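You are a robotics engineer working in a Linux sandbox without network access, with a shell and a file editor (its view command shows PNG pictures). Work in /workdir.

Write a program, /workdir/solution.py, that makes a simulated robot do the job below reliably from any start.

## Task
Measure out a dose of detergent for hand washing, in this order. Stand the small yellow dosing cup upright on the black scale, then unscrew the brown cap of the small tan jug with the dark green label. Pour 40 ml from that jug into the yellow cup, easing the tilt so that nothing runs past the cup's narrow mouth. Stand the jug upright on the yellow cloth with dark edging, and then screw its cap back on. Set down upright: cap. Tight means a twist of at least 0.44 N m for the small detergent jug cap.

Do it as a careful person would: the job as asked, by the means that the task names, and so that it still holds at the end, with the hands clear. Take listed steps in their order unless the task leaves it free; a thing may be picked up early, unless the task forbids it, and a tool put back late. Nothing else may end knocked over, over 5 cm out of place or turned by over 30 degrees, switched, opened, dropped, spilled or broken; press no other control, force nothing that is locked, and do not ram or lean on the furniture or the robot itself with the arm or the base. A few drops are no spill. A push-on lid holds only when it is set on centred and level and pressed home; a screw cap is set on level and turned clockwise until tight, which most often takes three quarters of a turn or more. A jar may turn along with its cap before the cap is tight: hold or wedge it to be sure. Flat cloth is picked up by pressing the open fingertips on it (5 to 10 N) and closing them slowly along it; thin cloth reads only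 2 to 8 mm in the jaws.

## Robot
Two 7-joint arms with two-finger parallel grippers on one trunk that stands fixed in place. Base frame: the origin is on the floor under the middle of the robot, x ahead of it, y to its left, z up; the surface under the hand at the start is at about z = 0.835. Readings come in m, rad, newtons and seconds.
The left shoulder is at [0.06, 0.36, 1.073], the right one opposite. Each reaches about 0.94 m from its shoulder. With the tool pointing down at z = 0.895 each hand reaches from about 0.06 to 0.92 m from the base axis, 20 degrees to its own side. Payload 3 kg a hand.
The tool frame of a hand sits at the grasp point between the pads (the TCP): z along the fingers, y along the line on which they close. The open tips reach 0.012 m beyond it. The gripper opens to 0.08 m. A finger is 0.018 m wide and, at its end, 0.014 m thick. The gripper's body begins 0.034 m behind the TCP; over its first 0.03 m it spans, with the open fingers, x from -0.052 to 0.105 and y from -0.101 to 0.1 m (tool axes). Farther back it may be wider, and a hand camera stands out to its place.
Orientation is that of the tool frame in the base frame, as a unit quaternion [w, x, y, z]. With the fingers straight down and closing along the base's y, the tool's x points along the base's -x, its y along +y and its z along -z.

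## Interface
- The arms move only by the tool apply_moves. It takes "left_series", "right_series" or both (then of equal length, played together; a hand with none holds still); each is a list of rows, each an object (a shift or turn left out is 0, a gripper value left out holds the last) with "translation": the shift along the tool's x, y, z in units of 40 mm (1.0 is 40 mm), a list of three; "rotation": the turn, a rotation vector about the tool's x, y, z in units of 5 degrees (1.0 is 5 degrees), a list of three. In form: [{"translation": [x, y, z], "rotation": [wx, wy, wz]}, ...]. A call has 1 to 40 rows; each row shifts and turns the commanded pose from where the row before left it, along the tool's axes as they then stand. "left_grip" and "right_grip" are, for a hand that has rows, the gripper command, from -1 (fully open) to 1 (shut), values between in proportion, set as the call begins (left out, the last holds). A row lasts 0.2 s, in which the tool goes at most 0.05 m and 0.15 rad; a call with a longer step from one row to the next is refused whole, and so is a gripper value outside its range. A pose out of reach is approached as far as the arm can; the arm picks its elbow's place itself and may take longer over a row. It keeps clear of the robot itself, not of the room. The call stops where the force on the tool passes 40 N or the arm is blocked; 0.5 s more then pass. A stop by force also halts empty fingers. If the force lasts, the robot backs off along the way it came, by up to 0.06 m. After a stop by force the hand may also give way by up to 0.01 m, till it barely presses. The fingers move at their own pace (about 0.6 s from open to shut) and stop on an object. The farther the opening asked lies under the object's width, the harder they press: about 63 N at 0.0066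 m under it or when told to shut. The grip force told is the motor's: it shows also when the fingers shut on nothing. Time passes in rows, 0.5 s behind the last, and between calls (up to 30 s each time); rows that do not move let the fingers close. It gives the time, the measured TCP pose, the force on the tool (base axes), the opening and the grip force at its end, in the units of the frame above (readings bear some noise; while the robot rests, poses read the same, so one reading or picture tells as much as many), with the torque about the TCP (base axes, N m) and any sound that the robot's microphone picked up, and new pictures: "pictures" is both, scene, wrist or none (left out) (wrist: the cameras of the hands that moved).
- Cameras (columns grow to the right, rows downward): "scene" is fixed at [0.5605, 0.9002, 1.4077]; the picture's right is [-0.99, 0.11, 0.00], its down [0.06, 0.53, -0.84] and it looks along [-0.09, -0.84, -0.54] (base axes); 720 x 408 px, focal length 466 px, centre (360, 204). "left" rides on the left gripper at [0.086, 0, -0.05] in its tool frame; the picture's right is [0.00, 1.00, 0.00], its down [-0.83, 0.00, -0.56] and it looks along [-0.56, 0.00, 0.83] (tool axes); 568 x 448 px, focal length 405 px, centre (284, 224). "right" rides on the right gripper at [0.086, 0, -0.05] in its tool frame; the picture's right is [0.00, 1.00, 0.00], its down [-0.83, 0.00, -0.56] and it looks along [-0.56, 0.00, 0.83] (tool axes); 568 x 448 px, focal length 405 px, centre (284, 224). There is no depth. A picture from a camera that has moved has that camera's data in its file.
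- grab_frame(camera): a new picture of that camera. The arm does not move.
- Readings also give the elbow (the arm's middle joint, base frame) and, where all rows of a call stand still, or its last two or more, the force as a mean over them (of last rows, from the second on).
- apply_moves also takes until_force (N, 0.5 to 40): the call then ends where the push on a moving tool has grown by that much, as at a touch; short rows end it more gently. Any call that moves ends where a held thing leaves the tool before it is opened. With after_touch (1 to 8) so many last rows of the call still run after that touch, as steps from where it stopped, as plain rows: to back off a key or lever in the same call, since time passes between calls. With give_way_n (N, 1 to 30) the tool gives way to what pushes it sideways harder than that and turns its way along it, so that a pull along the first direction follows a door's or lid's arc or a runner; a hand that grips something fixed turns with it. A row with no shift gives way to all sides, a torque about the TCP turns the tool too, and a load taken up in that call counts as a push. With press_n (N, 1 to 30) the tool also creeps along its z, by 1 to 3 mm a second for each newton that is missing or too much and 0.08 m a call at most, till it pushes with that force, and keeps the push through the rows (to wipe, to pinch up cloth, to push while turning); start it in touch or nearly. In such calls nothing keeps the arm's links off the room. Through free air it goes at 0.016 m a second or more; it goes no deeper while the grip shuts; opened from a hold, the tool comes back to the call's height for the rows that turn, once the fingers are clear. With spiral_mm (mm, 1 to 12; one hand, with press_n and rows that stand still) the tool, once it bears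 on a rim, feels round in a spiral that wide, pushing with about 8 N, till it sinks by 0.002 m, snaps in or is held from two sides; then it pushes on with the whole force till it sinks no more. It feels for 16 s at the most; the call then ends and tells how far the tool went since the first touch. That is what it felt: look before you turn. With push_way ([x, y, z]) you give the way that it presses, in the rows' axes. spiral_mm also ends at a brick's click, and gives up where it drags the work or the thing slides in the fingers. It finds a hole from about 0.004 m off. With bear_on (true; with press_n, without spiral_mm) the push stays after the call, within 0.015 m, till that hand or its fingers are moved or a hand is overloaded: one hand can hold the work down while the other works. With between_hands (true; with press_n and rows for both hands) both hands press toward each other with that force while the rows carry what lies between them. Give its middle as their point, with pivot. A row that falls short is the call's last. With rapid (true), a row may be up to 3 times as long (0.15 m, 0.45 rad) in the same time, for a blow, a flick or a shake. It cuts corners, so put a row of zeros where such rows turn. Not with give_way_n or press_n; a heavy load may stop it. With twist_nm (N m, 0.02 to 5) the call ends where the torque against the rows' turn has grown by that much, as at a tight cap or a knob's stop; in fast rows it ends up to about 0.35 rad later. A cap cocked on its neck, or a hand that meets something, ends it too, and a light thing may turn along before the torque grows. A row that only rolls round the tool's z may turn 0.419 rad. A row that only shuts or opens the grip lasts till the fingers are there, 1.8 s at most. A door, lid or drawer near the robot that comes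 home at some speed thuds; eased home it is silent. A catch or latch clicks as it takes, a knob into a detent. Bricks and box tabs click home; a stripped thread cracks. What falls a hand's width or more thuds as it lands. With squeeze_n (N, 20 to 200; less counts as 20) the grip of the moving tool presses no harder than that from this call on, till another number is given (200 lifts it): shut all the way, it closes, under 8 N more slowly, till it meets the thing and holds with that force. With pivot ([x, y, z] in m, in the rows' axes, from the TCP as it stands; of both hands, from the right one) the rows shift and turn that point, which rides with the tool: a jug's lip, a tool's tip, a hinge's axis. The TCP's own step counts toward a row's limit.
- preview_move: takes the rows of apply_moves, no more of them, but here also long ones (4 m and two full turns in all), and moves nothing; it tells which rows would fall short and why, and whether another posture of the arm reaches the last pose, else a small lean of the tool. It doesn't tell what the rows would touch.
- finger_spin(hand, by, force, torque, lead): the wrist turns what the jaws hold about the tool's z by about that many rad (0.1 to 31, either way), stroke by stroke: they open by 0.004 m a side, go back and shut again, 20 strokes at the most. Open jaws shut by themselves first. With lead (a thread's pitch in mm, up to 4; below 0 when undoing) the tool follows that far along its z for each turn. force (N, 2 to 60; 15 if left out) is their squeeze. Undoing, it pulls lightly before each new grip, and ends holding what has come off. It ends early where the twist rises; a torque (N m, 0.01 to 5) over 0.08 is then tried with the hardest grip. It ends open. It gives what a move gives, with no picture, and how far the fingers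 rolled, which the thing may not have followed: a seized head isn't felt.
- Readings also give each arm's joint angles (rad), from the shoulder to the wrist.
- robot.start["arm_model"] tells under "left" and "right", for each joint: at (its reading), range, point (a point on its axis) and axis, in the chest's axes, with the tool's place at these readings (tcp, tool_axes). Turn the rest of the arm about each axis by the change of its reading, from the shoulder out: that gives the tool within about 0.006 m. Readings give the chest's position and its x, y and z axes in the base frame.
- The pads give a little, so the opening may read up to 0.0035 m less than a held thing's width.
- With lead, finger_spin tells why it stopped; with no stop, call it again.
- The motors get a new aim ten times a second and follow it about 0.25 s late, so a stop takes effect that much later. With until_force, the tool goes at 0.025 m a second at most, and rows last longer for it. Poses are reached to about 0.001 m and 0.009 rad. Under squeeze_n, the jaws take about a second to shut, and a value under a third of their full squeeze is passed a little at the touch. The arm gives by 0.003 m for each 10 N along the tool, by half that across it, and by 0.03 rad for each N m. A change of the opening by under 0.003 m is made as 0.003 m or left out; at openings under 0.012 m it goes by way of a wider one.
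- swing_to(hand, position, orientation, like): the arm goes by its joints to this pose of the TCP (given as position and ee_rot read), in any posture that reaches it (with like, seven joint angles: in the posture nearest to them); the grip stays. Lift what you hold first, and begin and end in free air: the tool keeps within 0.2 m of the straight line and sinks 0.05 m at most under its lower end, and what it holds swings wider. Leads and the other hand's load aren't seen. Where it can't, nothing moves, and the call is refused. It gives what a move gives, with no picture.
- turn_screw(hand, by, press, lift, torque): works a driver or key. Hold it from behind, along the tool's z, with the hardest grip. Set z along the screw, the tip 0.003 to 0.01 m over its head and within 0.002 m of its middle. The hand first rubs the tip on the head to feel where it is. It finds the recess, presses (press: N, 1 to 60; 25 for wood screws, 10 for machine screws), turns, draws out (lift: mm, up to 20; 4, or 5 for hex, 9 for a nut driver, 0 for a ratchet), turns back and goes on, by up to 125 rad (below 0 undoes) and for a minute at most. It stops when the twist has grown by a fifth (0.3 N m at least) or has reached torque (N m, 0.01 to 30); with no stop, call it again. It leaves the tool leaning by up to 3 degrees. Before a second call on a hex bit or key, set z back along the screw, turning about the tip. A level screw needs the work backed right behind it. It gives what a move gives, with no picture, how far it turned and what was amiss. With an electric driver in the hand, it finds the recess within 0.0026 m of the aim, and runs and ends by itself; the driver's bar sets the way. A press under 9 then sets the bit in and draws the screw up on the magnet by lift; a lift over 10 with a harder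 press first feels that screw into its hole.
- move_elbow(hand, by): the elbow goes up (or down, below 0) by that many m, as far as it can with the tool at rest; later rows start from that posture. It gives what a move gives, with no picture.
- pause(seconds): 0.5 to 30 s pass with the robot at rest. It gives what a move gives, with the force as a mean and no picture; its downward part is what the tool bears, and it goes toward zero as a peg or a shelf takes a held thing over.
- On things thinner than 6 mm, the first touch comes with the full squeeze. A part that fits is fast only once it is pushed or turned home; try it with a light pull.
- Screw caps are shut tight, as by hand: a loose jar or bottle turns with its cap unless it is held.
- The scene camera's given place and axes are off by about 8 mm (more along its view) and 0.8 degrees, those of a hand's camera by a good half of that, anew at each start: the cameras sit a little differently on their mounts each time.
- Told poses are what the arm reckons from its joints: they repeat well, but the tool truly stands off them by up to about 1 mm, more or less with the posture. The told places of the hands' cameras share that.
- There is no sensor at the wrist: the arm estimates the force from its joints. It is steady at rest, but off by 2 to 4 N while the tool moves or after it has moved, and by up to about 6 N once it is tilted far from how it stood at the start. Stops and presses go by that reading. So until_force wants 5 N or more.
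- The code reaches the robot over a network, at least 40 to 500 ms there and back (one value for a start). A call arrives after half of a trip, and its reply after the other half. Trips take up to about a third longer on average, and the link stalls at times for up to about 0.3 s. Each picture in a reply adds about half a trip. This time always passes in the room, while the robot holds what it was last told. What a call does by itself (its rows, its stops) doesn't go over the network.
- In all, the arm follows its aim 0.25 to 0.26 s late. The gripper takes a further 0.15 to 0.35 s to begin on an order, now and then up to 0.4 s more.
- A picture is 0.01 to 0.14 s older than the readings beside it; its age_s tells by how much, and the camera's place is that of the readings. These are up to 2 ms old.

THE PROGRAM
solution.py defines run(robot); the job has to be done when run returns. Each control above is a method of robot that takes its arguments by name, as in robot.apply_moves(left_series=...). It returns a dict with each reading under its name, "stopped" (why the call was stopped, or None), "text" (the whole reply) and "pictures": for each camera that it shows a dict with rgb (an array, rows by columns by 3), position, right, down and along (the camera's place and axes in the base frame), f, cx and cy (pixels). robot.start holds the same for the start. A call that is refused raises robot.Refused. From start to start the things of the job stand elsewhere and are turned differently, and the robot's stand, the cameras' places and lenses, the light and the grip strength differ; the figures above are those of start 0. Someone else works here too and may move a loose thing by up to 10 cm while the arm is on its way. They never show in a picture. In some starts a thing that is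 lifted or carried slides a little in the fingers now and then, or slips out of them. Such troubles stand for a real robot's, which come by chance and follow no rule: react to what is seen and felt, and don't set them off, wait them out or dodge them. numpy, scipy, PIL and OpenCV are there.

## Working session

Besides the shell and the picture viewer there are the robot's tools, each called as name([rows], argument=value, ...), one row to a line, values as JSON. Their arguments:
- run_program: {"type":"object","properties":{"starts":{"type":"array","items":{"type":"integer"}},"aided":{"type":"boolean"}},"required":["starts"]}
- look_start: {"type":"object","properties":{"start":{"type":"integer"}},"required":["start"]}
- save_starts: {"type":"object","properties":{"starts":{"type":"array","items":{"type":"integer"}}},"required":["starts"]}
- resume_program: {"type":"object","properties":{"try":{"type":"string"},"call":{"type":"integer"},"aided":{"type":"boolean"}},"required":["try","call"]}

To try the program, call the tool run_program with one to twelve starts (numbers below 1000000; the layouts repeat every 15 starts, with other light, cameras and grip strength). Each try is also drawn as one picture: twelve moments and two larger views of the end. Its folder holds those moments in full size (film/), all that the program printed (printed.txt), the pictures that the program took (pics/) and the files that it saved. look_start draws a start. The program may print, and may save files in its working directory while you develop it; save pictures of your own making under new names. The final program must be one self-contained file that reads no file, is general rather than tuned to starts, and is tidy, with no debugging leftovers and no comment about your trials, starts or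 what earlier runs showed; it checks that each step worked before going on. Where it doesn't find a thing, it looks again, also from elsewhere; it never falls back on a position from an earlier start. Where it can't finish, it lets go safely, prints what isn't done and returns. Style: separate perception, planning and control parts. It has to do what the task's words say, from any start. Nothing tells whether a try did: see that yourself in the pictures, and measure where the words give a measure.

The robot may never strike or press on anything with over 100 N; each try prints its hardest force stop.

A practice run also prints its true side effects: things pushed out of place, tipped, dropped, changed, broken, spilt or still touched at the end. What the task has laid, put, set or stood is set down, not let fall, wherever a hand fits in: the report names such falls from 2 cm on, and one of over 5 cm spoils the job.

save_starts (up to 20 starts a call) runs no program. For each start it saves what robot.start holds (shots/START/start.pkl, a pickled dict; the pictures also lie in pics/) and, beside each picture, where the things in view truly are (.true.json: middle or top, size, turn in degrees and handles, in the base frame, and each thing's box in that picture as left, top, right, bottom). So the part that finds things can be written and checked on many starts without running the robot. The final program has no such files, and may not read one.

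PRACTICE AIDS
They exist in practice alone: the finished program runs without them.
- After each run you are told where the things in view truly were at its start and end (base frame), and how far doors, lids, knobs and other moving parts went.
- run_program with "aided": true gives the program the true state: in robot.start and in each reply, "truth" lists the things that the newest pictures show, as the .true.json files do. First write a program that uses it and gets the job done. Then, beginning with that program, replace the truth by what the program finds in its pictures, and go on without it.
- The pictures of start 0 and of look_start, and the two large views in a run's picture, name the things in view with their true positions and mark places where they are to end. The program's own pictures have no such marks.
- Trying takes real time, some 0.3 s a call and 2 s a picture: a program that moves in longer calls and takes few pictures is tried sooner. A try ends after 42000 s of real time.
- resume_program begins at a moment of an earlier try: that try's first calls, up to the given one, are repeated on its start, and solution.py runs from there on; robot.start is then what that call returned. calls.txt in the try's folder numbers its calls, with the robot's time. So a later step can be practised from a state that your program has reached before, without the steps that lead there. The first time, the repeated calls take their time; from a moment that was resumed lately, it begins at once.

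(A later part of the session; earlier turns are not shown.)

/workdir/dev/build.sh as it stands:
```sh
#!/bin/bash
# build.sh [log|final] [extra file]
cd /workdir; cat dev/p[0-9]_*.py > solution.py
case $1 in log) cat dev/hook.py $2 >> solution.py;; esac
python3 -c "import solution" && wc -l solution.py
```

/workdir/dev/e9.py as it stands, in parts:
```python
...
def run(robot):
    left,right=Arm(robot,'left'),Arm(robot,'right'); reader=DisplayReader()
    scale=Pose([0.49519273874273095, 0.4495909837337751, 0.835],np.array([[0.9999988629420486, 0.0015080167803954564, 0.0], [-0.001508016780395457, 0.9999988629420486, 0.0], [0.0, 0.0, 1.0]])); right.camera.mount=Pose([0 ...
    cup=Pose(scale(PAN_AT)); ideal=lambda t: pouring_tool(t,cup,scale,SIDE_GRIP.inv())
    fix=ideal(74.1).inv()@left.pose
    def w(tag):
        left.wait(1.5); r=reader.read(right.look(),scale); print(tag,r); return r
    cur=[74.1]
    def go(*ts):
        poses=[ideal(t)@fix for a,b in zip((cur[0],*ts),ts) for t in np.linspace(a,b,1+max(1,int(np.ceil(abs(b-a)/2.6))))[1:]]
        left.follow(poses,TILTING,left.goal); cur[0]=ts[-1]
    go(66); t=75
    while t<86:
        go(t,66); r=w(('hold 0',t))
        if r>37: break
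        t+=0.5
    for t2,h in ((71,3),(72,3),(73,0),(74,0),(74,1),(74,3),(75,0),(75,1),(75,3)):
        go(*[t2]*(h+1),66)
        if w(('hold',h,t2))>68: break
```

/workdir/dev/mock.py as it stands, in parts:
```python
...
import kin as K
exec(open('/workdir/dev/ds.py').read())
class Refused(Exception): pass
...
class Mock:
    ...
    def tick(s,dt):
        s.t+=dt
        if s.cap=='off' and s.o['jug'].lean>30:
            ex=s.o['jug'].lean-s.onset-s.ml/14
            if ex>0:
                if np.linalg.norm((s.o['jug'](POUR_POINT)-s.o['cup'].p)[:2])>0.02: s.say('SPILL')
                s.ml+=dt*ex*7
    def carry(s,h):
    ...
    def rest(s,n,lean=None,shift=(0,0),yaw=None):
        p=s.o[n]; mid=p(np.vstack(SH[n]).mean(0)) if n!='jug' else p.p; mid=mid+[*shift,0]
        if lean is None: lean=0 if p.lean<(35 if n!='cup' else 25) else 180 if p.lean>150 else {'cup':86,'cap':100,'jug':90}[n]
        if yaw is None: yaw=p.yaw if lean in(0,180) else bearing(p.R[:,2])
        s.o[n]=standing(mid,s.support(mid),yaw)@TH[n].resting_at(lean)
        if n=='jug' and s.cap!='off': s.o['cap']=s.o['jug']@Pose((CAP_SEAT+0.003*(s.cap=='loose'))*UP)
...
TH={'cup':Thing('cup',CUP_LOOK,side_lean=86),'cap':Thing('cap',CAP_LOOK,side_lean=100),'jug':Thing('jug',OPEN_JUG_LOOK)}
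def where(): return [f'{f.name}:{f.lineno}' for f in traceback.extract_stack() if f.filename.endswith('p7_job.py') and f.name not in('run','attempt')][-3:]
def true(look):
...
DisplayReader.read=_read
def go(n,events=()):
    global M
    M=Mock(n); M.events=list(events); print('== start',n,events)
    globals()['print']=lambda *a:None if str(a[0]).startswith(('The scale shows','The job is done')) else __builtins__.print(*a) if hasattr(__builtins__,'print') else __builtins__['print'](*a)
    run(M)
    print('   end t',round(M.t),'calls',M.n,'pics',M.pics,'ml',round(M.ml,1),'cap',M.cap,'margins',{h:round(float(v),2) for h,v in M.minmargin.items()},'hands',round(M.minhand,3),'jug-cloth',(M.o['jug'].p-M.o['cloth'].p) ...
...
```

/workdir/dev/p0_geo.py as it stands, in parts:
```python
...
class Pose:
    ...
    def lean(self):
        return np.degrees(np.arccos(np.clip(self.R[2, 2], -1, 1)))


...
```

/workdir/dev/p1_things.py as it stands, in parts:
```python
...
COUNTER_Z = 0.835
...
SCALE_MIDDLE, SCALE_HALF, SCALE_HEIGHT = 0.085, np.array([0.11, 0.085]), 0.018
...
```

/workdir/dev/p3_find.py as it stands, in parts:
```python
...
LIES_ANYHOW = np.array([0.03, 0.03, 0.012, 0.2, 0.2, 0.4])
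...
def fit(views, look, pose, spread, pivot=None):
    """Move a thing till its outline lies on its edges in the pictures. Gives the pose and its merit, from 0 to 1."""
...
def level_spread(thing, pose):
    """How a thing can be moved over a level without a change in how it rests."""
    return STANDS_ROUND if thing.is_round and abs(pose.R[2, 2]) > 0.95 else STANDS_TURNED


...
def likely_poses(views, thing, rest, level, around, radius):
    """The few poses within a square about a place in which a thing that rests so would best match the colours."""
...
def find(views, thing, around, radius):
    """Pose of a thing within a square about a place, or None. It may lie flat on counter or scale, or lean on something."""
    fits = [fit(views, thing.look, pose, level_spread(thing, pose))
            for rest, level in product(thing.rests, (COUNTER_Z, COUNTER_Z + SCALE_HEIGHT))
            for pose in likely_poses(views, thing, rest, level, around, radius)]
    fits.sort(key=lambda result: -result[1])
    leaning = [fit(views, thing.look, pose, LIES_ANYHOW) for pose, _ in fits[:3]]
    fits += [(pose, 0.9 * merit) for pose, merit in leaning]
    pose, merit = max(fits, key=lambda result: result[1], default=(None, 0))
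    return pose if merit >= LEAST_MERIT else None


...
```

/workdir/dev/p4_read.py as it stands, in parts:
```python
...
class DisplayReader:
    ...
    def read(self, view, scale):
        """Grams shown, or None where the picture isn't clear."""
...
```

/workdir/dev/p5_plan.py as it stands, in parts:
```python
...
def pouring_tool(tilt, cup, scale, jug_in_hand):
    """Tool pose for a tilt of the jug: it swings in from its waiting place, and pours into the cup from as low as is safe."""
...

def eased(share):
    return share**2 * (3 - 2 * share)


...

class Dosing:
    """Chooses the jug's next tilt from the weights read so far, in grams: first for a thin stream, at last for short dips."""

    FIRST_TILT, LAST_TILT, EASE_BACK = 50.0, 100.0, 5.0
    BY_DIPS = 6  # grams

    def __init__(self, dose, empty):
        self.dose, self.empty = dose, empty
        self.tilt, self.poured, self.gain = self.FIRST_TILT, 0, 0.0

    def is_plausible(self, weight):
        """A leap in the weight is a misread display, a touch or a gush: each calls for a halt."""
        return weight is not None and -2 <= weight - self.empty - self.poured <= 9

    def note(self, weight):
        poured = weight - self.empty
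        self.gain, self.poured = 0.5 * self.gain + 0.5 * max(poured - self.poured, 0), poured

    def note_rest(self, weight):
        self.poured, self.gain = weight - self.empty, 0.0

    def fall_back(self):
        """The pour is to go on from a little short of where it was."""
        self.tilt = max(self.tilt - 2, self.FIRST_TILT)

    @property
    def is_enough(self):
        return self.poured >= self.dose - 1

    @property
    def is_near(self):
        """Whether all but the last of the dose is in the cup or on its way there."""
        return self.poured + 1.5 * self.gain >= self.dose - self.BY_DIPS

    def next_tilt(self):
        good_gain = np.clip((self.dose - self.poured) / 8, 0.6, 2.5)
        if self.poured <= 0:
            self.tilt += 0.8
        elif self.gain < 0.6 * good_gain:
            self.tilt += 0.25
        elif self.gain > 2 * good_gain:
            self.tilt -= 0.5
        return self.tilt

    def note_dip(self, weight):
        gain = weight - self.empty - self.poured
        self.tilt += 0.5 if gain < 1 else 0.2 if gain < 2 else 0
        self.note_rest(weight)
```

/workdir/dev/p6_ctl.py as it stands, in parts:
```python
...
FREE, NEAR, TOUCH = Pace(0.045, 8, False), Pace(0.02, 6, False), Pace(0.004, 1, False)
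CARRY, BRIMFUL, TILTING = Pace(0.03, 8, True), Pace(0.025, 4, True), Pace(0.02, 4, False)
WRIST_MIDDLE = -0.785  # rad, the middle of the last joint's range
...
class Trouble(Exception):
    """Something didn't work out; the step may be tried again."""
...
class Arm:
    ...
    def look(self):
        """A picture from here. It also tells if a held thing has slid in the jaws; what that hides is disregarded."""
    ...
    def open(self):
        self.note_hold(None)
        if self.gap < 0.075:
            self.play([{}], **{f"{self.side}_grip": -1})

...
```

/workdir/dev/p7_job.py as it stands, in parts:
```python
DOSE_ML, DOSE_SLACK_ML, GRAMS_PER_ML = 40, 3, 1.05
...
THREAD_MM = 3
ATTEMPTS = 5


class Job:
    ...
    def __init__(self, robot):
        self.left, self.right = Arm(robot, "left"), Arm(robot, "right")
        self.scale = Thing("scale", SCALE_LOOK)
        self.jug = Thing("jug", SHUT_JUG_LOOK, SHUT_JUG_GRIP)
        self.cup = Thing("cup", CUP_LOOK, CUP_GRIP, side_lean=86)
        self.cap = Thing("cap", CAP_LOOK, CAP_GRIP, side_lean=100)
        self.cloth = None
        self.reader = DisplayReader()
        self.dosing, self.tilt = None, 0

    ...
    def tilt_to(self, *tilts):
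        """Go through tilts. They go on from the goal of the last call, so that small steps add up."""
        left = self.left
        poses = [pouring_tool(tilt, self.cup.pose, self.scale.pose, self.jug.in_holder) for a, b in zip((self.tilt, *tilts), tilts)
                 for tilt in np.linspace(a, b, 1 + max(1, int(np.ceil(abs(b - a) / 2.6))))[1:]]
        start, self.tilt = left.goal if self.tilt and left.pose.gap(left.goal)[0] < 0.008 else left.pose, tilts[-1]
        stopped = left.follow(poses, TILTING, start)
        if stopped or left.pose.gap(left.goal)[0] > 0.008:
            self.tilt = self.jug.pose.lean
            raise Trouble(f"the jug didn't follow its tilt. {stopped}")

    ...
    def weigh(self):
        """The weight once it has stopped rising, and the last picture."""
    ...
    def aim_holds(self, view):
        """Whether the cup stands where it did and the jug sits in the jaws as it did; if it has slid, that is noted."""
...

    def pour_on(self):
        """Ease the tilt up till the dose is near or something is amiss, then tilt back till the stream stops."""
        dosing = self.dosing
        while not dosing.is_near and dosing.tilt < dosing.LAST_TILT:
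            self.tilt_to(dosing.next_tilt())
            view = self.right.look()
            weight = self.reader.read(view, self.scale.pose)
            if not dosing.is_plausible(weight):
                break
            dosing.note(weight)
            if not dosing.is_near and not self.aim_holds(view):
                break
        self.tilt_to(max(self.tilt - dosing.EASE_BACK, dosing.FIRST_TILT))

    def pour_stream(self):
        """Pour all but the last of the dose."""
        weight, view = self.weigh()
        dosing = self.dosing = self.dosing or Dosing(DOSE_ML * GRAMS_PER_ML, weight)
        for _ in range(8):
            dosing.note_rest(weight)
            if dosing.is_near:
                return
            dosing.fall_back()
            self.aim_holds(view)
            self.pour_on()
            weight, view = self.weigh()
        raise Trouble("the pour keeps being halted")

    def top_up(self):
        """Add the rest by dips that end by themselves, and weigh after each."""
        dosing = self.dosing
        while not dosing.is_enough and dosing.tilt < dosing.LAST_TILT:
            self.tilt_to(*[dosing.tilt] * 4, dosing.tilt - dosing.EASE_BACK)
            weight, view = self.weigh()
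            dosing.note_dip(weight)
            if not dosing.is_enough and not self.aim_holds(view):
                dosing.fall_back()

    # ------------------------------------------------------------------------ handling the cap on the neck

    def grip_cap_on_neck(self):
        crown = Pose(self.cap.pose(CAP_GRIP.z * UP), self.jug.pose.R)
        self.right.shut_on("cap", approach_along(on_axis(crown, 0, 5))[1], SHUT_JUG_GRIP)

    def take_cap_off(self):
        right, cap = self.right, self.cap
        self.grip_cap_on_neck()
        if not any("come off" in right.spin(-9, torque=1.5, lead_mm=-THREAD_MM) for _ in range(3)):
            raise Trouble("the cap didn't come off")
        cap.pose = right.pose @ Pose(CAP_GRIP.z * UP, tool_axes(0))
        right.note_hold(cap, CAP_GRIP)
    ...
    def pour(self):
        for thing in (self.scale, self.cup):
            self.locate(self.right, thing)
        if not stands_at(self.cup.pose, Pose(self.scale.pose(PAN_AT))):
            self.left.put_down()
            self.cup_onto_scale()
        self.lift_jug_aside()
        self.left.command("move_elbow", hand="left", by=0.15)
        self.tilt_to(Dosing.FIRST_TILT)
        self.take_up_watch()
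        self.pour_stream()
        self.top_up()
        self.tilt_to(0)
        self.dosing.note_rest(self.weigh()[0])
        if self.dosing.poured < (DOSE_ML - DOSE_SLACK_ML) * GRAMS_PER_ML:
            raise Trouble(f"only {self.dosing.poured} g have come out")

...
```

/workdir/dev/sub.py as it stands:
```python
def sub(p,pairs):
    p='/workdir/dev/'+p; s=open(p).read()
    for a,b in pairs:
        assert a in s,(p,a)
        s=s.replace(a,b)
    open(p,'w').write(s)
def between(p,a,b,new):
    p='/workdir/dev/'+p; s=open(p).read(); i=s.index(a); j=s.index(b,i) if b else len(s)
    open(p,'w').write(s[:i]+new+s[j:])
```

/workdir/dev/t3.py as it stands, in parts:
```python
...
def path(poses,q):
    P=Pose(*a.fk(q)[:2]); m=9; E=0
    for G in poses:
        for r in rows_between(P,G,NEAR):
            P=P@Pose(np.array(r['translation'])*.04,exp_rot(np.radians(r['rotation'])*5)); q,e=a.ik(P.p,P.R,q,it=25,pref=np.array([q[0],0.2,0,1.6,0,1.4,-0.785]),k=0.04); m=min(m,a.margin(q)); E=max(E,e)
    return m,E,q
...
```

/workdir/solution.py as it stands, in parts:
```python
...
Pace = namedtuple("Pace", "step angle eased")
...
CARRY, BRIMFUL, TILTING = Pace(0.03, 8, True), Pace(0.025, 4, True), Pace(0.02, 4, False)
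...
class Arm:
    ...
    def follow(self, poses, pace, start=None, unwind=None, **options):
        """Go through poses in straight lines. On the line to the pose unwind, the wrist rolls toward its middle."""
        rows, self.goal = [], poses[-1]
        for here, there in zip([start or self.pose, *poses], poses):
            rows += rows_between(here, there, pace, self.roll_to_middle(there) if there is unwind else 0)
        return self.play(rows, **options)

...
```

```bash
cd /workdir/dev; cat > /tmp/ed.py <<'E'
import sys; sys.path.insert(0,'/workdir/dev')
from sub import *
between('p5_plan.py','class Dosing:',None,'''class Dosing:
    """Chooses the jug's tilts from the weights read so far, in grams.

    Most of the dose runs in as a thin stream. The rest is added by dips, which end by themselves. So is what follows a
    stall, since a stream that has stalled may come again with a gush.
    """

    FIRST_TILT, LAST_TILT, EASE_BACK, STALL = 50.0, 100.0, 5.0, 1.6
    BY_DIPS = 6  # grams

    def __init__(self, dose, empty):
        self.dose, self.empty = dose, empty
        self.tilt, self.poured, self.gain = self.FIRST_TILT, 0, 0.0
        self.flow_tilt, self.flow_poured = self.LAST_TILT, 0  # when the cup was last seen to fill

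    @property
    def is_over(self):
        return self.poured >= self.dose - 1 or self.tilt >= self.LAST_TILT

    @property
    def is_stalled(self):
        return self.tilt > self.flow_tilt + self.STALL

    @property
    def wants_stream(self):
        """Whether there is room for a stream, with what is still on its way into the cup."""
        return self.poured + 1.5 * self.gain < self.dose - self.BY_DIPS and not self.is_stalled and not self.is_over

    @property
    def rest_tilt(self):
        """A tilt at which nothing runs."""
        return max(min(self.tilt, self.flow_tilt) - self.EASE_BACK, self.FIRST_TILT)

    def is_plausible(self, weight):
        """A leap in the weight is a misread display, a touch or a gush: each calls for a halt."""
        return weight is not None and -2 <= weight - self.empty - self.poured <= 9

    def note(self, weight, at_rest=False):
        poured = weight - self.empty
        self.gain, self.poured = 0.0 if at_rest else 0.5 * self.gain + 0.5 * max(poured - self.poured, 0), poured
        if poured >= self.flow_poured + 2:
            self.flow_tilt, self.flow_poured = self.tilt, poured

    def fall_back(self):
        """The pour is to go on from a little short of where it was."""
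        self.tilt = max(self.tilt - 2, self.FIRST_TILT)

    def next_tilt(self):
        good_gain = np.clip((self.dose - self.poured) / 8, 0.6, 2.5)
        if self.poured <= 0:
            self.tilt += 0.8
        elif self.gain < 0.6 * good_gain:
            self.tilt += 0.25
        elif self.gain > 2 * good_gain:
            self.tilt -= 0.5
        return self.tilt

    def next_dip(self):
        """The tilts of a dip; in a stall it doesn't dwell."""
        return [self.tilt] * (1 if self.is_stalled else 4) + [self.rest_tilt]

    def note_dip(self, weight):
        gain = weight - self.empty - self.poured
        if self.is_stalled and gain >= 2:
            self.tilt = max(self.tilt - 0.6 * gain, self.flow_tilt)
        elif gain < 2:
            self.tilt += 0.5 if gain < 1 else 0.2
        self.note(weight, at_rest=True)
''')
between('p7_job.py','    def pour_on(self):','    # ------------------------------------------------------------------------ handling the cap on the neck','''    def pour_stream(self):
        """Ease the tilt up till the dose is near or something is amiss, then tilt back till the stream stops."""
        dosing = self.dosing
        dosing.fall_back()
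        while dosing.wants_stream:
            self.tilt_to(dosing.next_tilt())
            view = self.right.look()
            weight = self.reader.read(view, self.scale.pose)
            if not dosing.is_plausible(weight):
                break
            dosing.note(weight)
            if dosing.wants_stream and not self.aim_holds(view):
                break
        self.tilt_to(dosing.rest_tilt)

    def pour_dose(self):
        """Pour by stream and by dips, and weigh after each."""
        weight, view = self.weigh()
        dosing = self.dosing = self.dosing or Dosing(DOSE_ML * GRAMS_PER_ML, weight)
        dosing.note(weight, at_rest=True)
        for _ in range(MOST_POURS):
            if dosing.is_over:
                return
            if not self.aim_holds(view):
                dosing.fall_back()
            if dosing.wants_stream:
                self.pour_stream()
                weight, view = self.weigh()
                dosing.note(weight, at_rest=True)
            else:
                self.tilt_to(*dosing.next_dip())
                weight, view = self.weigh()
                dosing.note_dip(weight)
        raise Trouble("the pour doesn't get on")

''')
sub('p7_job.py',[('''        self.pour_stream()
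        self.top_up()
''','''        self.pour_dose()
'''),('self.dosing.note_rest(self.weigh()[0])','self.dosing.note(self.weigh()[0], at_rest=True)'),('ATTEMPTS = 5\n','ATTEMPTS, MOST_POURS = 5, 40\n'),('side_lean=100','side_lean=97')])
sub('p3_find.py',[('''    """Pose of a thing within a square about a place, or None. It may lie flat on counter or scale, or lean on something."""
    fits = [fit(views, thing.look, pose, level_spread(thing, pose))
            for rest, level in product(thing.rests, (COUNTER_Z, COUNTER_Z + SCALE_HEIGHT))
            for pose in likely_poses(views, thing, rest, level, around, radius)]
    fits.sort(key=lambda result: -result[1])
    leaning = [fit(views, thing.look, pose, LIES_ANYHOW) for pose, _ in fits[:3]]
    fits += [(pose, 0.9 * merit) for pose, merit in leaning]
''','''    """Pose of a thing within a square about a place, or None. What the hands take may also lie on the scale, or lean."""
    levels = [COUNTER_Z, COUNTER_Z + SCALE_HEIGHT] if thing.grip else [COUNTER_Z]
    fits = [fit(views, thing.look, pose, level_spread(thing, pose)) for rest, level in product(thing.rests, levels)
            for pose in likely_poses(views, thing, rest, level, around, radius)]
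    fits.sort(key=lambda result: -result[1])
    if thing.grip:
        leaning = [fit(views, thing.look, pose, LIES_ANYHOW) for pose, _ in fits[:3]]
        fits += [(pose, 0.9 * merit) for pose, merit in leaning]
''')])
sub('mock.py',[("""            if ex>0:
""","""            st=getattr(s,'stall',None)
            if st and s.ml>=st[0]:
                if s.o['jug'].lean<s.onset+s.ml/7+st[1]: ex=0
                else: s.stall=None; s.onset-=1.5
            if ex>0:
"""),("s.ml/14","s.ml/7"),("s.ml+=dt*ex*7","s.ml+=min(dt*0.7,1)*ex*7"),("side_lean=100","side_lean=97"),("'cap':100","'cap':97"),("M.events=list(events);","M.events=list(events); M.stall=stall;"),("def go(n,events=()):","def go(n,events=(),stall=None):")])
E
python3 /tmp/ed.py; cat > m4.py <<'E'
__name__='x'
exec(open('/workdir/dev/mock.py').read())
for st in (None,(5,6),(19,6),(19,2),(30,4),(36,3),(36,6)): print(st); go(3,(),st)
E
python3 m4.py
```

```text
None
== start 3 ()
   end t 414 calls 174 pics 126 ml 38.9 cap tight margins {'left': 0.54, 'right': 0.24} hands 0.024 jug-cloth [-0.015 -0.001  0.012] cup [-0.  0.  0.] 0
(5, 6)
== start 3 ()
   end t 473 calls 190 pics 153 ml 38.9 cap tight margins {'left': 0.54, 'right': 0.24} hands 0.024 jug-cloth [-0.015 -0.001  0.012] cup [-0.  0.  0.] 0
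(19, 6)
== start 3 ()
   end t 468 calls 187 pics 150 ml 38.9 cap tight margins {'left': 0.54, 'right': 0.24} hands 0.024 jug-cloth [-0.015 -0.001  0.012] cup [-0.  0.  0.] 0
(19, 2)
== start 3 ()
   end t 435 calls 183 pics 138 ml 38.9 cap tight margins {'left': 0.54, 'right': 0.24} hands 0.024 jug-cloth [-0.015 -0.001  0.012] cup [-0.  0.  0.] 0
(30, 4)
== start 3 ()
   end t 416 calls 171 pics 125 ml 39.0 cap tight margins {'left': 0.54, 'right': 0.24} hands 0.024 jug-cloth [-0.015 -0.001  0.012] cup [-0.  0.  0.] 0
(36, 3)
== start 3 ()
   end t 432 calls 178 pics 134 ml 41.2 cap tight margins {'left': 0.54, 'right': 0.24} hands 0.024 jug-cloth [-0.015 -0.001  0.012] cup [-0.  0.  0.] 0
(36, 6)
== start 3 ()
Not done: keep the dose to 40 ml.
   end t 462 calls 184 pics 146 ml 48.0 cap tight margins {'left': 0.54, 'right': 0.24} hands 0.024 jug-cloth [-0.015 -0.001  0.012] cup [-0.  0.  0.] 0
```

```bash
cd /workdir/dev; python3 - <<'E'
s=open('e9.py').read()
s=s.replace("abs(b-a)/2.6","abs(b-a)/(2.6 if b>a else 7.5)").replace("left.follow(poses,TILTING,left.goal)","left.follow(poses,Pace(0.03,8,False),left.goal)")
s=s.replace("go(66); t=75","go(69); go(66); t=77").replace("go(t,66); r=","go(t,t-7.4,66); r=")
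s=s[:s.index("    for t2,h in")]+'''    for t2,h in ((78,0),(77,0),(76,0),(75,0),(75,1),(74,3)):
        go(*[t2]*(h+1),t2-7.4,66)
        if w(('hold',h,t2))>65: break
'''
open('e9.py','w').write(s)
E
cd /workdir; cat dev/p[0-9]_*.py dev/e9.py > solution.py; python3 -c "import solution"
```

```text
(no output)
```

resume_program(try="027_start23", call=231)

```text
start 23: the program ran to its end; ended at 339 s after 29 calls; force stops 0; side effects: small detergent tipped; small detergent is still touched; picture: runs/030_start23/film.png
truly, at the start (base frame, m): dosing cap middle [0.49, 0.255, 0.864], turned -149.0 degrees; powder scale pan top [0.598, 0.45, 0.853], turned -90.0 degrees; small detergent jug middle [0.492, 0.144, 0.923], turned 175.0 degrees; microfibre cloth middle [0.601, 0.03, 0.844], its own corners [[0.549, -0.021, 0.838], [0.715, 0.006, 0.841], [0.655, 0.101, 0.839], [0.491, 0.08, 0.838]], 45% lying open; small detergent jug cap middle [0.51, 0.142, 1.019], turned 175.0 degrees; spray can cap middle [0.572, -0.142, 0.968], turned 70.0 degrees; face mist nozzle middle [0.572, -0.142, 0.964], slid to -0.0 (shut 0.0, open 0.004); hair oil bottle middle [0.864, -0.035, 1.251], turned -93.0 degrees; spray can middle [0.572, -0.142, 0.895], turned 70.0 degrees; powder scale tare button middle [0.494, 0.395, 0.854], slid to -0.0 (shut 0.0, open 0.002); spray bottle trigger middle [0.883, 0.135, 1.06], turned to -0.0 degrees (shut 0.0, open 20.0); powder scale middle [0.58, 0.45, 0.844], turned -90.0 degrees; spray bottle middle [0.87, 0.17, 0.97], turned 110.0 degrees
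truly, at the end (base frame, m): dosing cap middle [0.598, 0.452, 0.882], turned -152.0 degrees; powder scale pan top [0.598, 0.45, 0.853], turned -90.0 degrees; small detergent jug middle [0.549, 0.495, 0.953], turned -129.0 degrees; microfibre cloth middle [0.601, 0.03, 0.844], its own corners [[0.549, -0.021, 0.838], [0.715, 0.006, 0.841], [0.655, 0.101, 0.839], [0.491, 0.08, 0.838]], 45% lying open; powder scale middle [0.58, 0.45, 0.844], turned -90.0 degrees; powder scale tare button middle [0.494, 0.395, 0.854], slid to -0.0 (shut 0.0, open 0.002); penlight battery middle [0.768, 0.587, 0.842], turned 9.0 degrees; wax tin middle [0.77, 0.41, 0.848], turned -90.0 degrees; penlight battery middle [0.76, 0.62, 0.842], turned 4.0 degrees; small detergent jug cap middle [0.63, 0.16, 0.856], turned 173.0 degrees; penlight battery middle [0.768, 0.653, 0.842], turned -1.0 degrees; hand wash bottle middle [0.85, 0.485, 0.902], turned -90.0 degrees; penlight battery middle [0.76, 0.684, 0.842], turned -6.0 degrees; sponge middle [0.74, 0.25, 0.851]; dental retainer middle [0.758, 0.753, 0.84], turned -70.0 degrees; battery charger middle [0.89, 0.58, 0.85], turned -90.0 degrees
truly, parts that move: face mist nozzle slides from 0 (shut) to 4 (open) mm: -0 at the start, -0 to -0 on the way, -0 at the end; powder scale tare button slides from 0 (shut) to 2 (open) mm: -0 at the start, -0 to -0 on the way, -0 at the end; spray bottle trigger turns from 0 (shut) to 20 (open) degrees: -0 at the start, -0 to -0 on the way, -0 at the end
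('hold 0', 77) 36
('hold 0', 77.5) 36
('hold 0', 78.0) 42
('hold', 0, 78) 50
('hold', 0, 77) 54
('hold', 0, 76) 56
('hold', 0, 75) 57
('hold', 1, 75) 60
('hold', 3, 74) 62
```

```bash
cd /workdir/dev; cat > /tmp/ed.py <<'E'
import sys; sys.path.insert(0,'/workdir/dev')
from sub import *
sub('p5_plan.py',[('''def eased(share):''','''def tilt_steps(tilts):
    """The tilts, one a row, that lead from the first of these through the others: gently, but quickly back to stop a stream."""
    steps = []
    for start, goal in zip(tilts, tilts[1:]):
        count = np.ceil(abs(goal - start) / (7 if Dosing.FIRST_TILT <= goal < start else 2.6))
        steps += list(np.linspace(start, goal, 1 + max(1, int(count)))[1:])
    return steps


def eased(share):''')])
sub('p7_job.py',[('''        poses = [pouring_tool(tilt, self.cup.pose, self.scale.pose, self.jug.in_holder) for a, b in zip((self.tilt, *tilts), tilts)
                 for tilt in np.linspace(a, b, 1 + max(1, int(np.ceil(abs(b - a) / 2.6))))[1:]]
''','''        poses = [pouring_tool(tilt, self.cup.pose, self.scale.pose, self.jug.in_holder) for tilt in tilt_steps([self.tilt, *tilts])]
''')])
sub('p6_ctl.py',[('Pace(0.02, 4, False)','Pace(0.03, 8, False)')])
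E
python3 /tmp/ed.py; python3 m4.py | grep -v "^=="; ./build.sh log
```

```text
None
   end t 412 calls 174 pics 126 ml 38.9 cap tight margins {'left': 0.54, 'right': 0.24} hands 0.024 jug-cloth [-0.015 -0.001  0.012] cup [-0.  0.  0.] 0
(5, 6)
   end t 464 calls 186 pics 150 ml 39.8 cap tight margins {'left': 0.54, 'right': 0.24} hands 0.024 jug-cloth [-0.015 -0.001  0.012] cup [-0.  0.  0.] 0
(19, 6)
   end t 464 calls 186 pics 150 ml 39.8 cap tight margins {'left': 0.54, 'right': 0.24} hands 0.024 jug-cloth [-0.015 -0.001  0.012] cup [-0.  0.  0.] 0
(19, 2)
   end t 433 calls 183 pics 138 ml 39.2 cap tight margins {'left': 0.54, 'right': 0.24} hands 0.024 jug-cloth [-0.015 -0.001  0.012] cup [-0.  0.  0.] 0
(30, 4)
   end t 414 calls 171 pics 125 ml 41.7 cap tight margins {'left': 0.54, 'right': 0.24} hands 0.024 jug-cloth [-0.015 -0.001  0.012] cup [-0.  0.  0.] 0
(36, 3)
   end t 429 calls 178 pics 134 ml 39.1 cap tight margins {'left': 0.54, 'right': 0.24} hands 0.024 jug-cloth [-0.015 -0.001  0.012] cup [-0.  0.  0.] 0
(36, 6)
   end t 456 calls 184 pics 146 ml 43.1 cap tight margins {'left': 0.54, 'right': 0.24} hands 0.024 jug-cloth [-0.015 -0.001  0.012] cup [-0.  0.  0.] 0
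1771 solution.py
```

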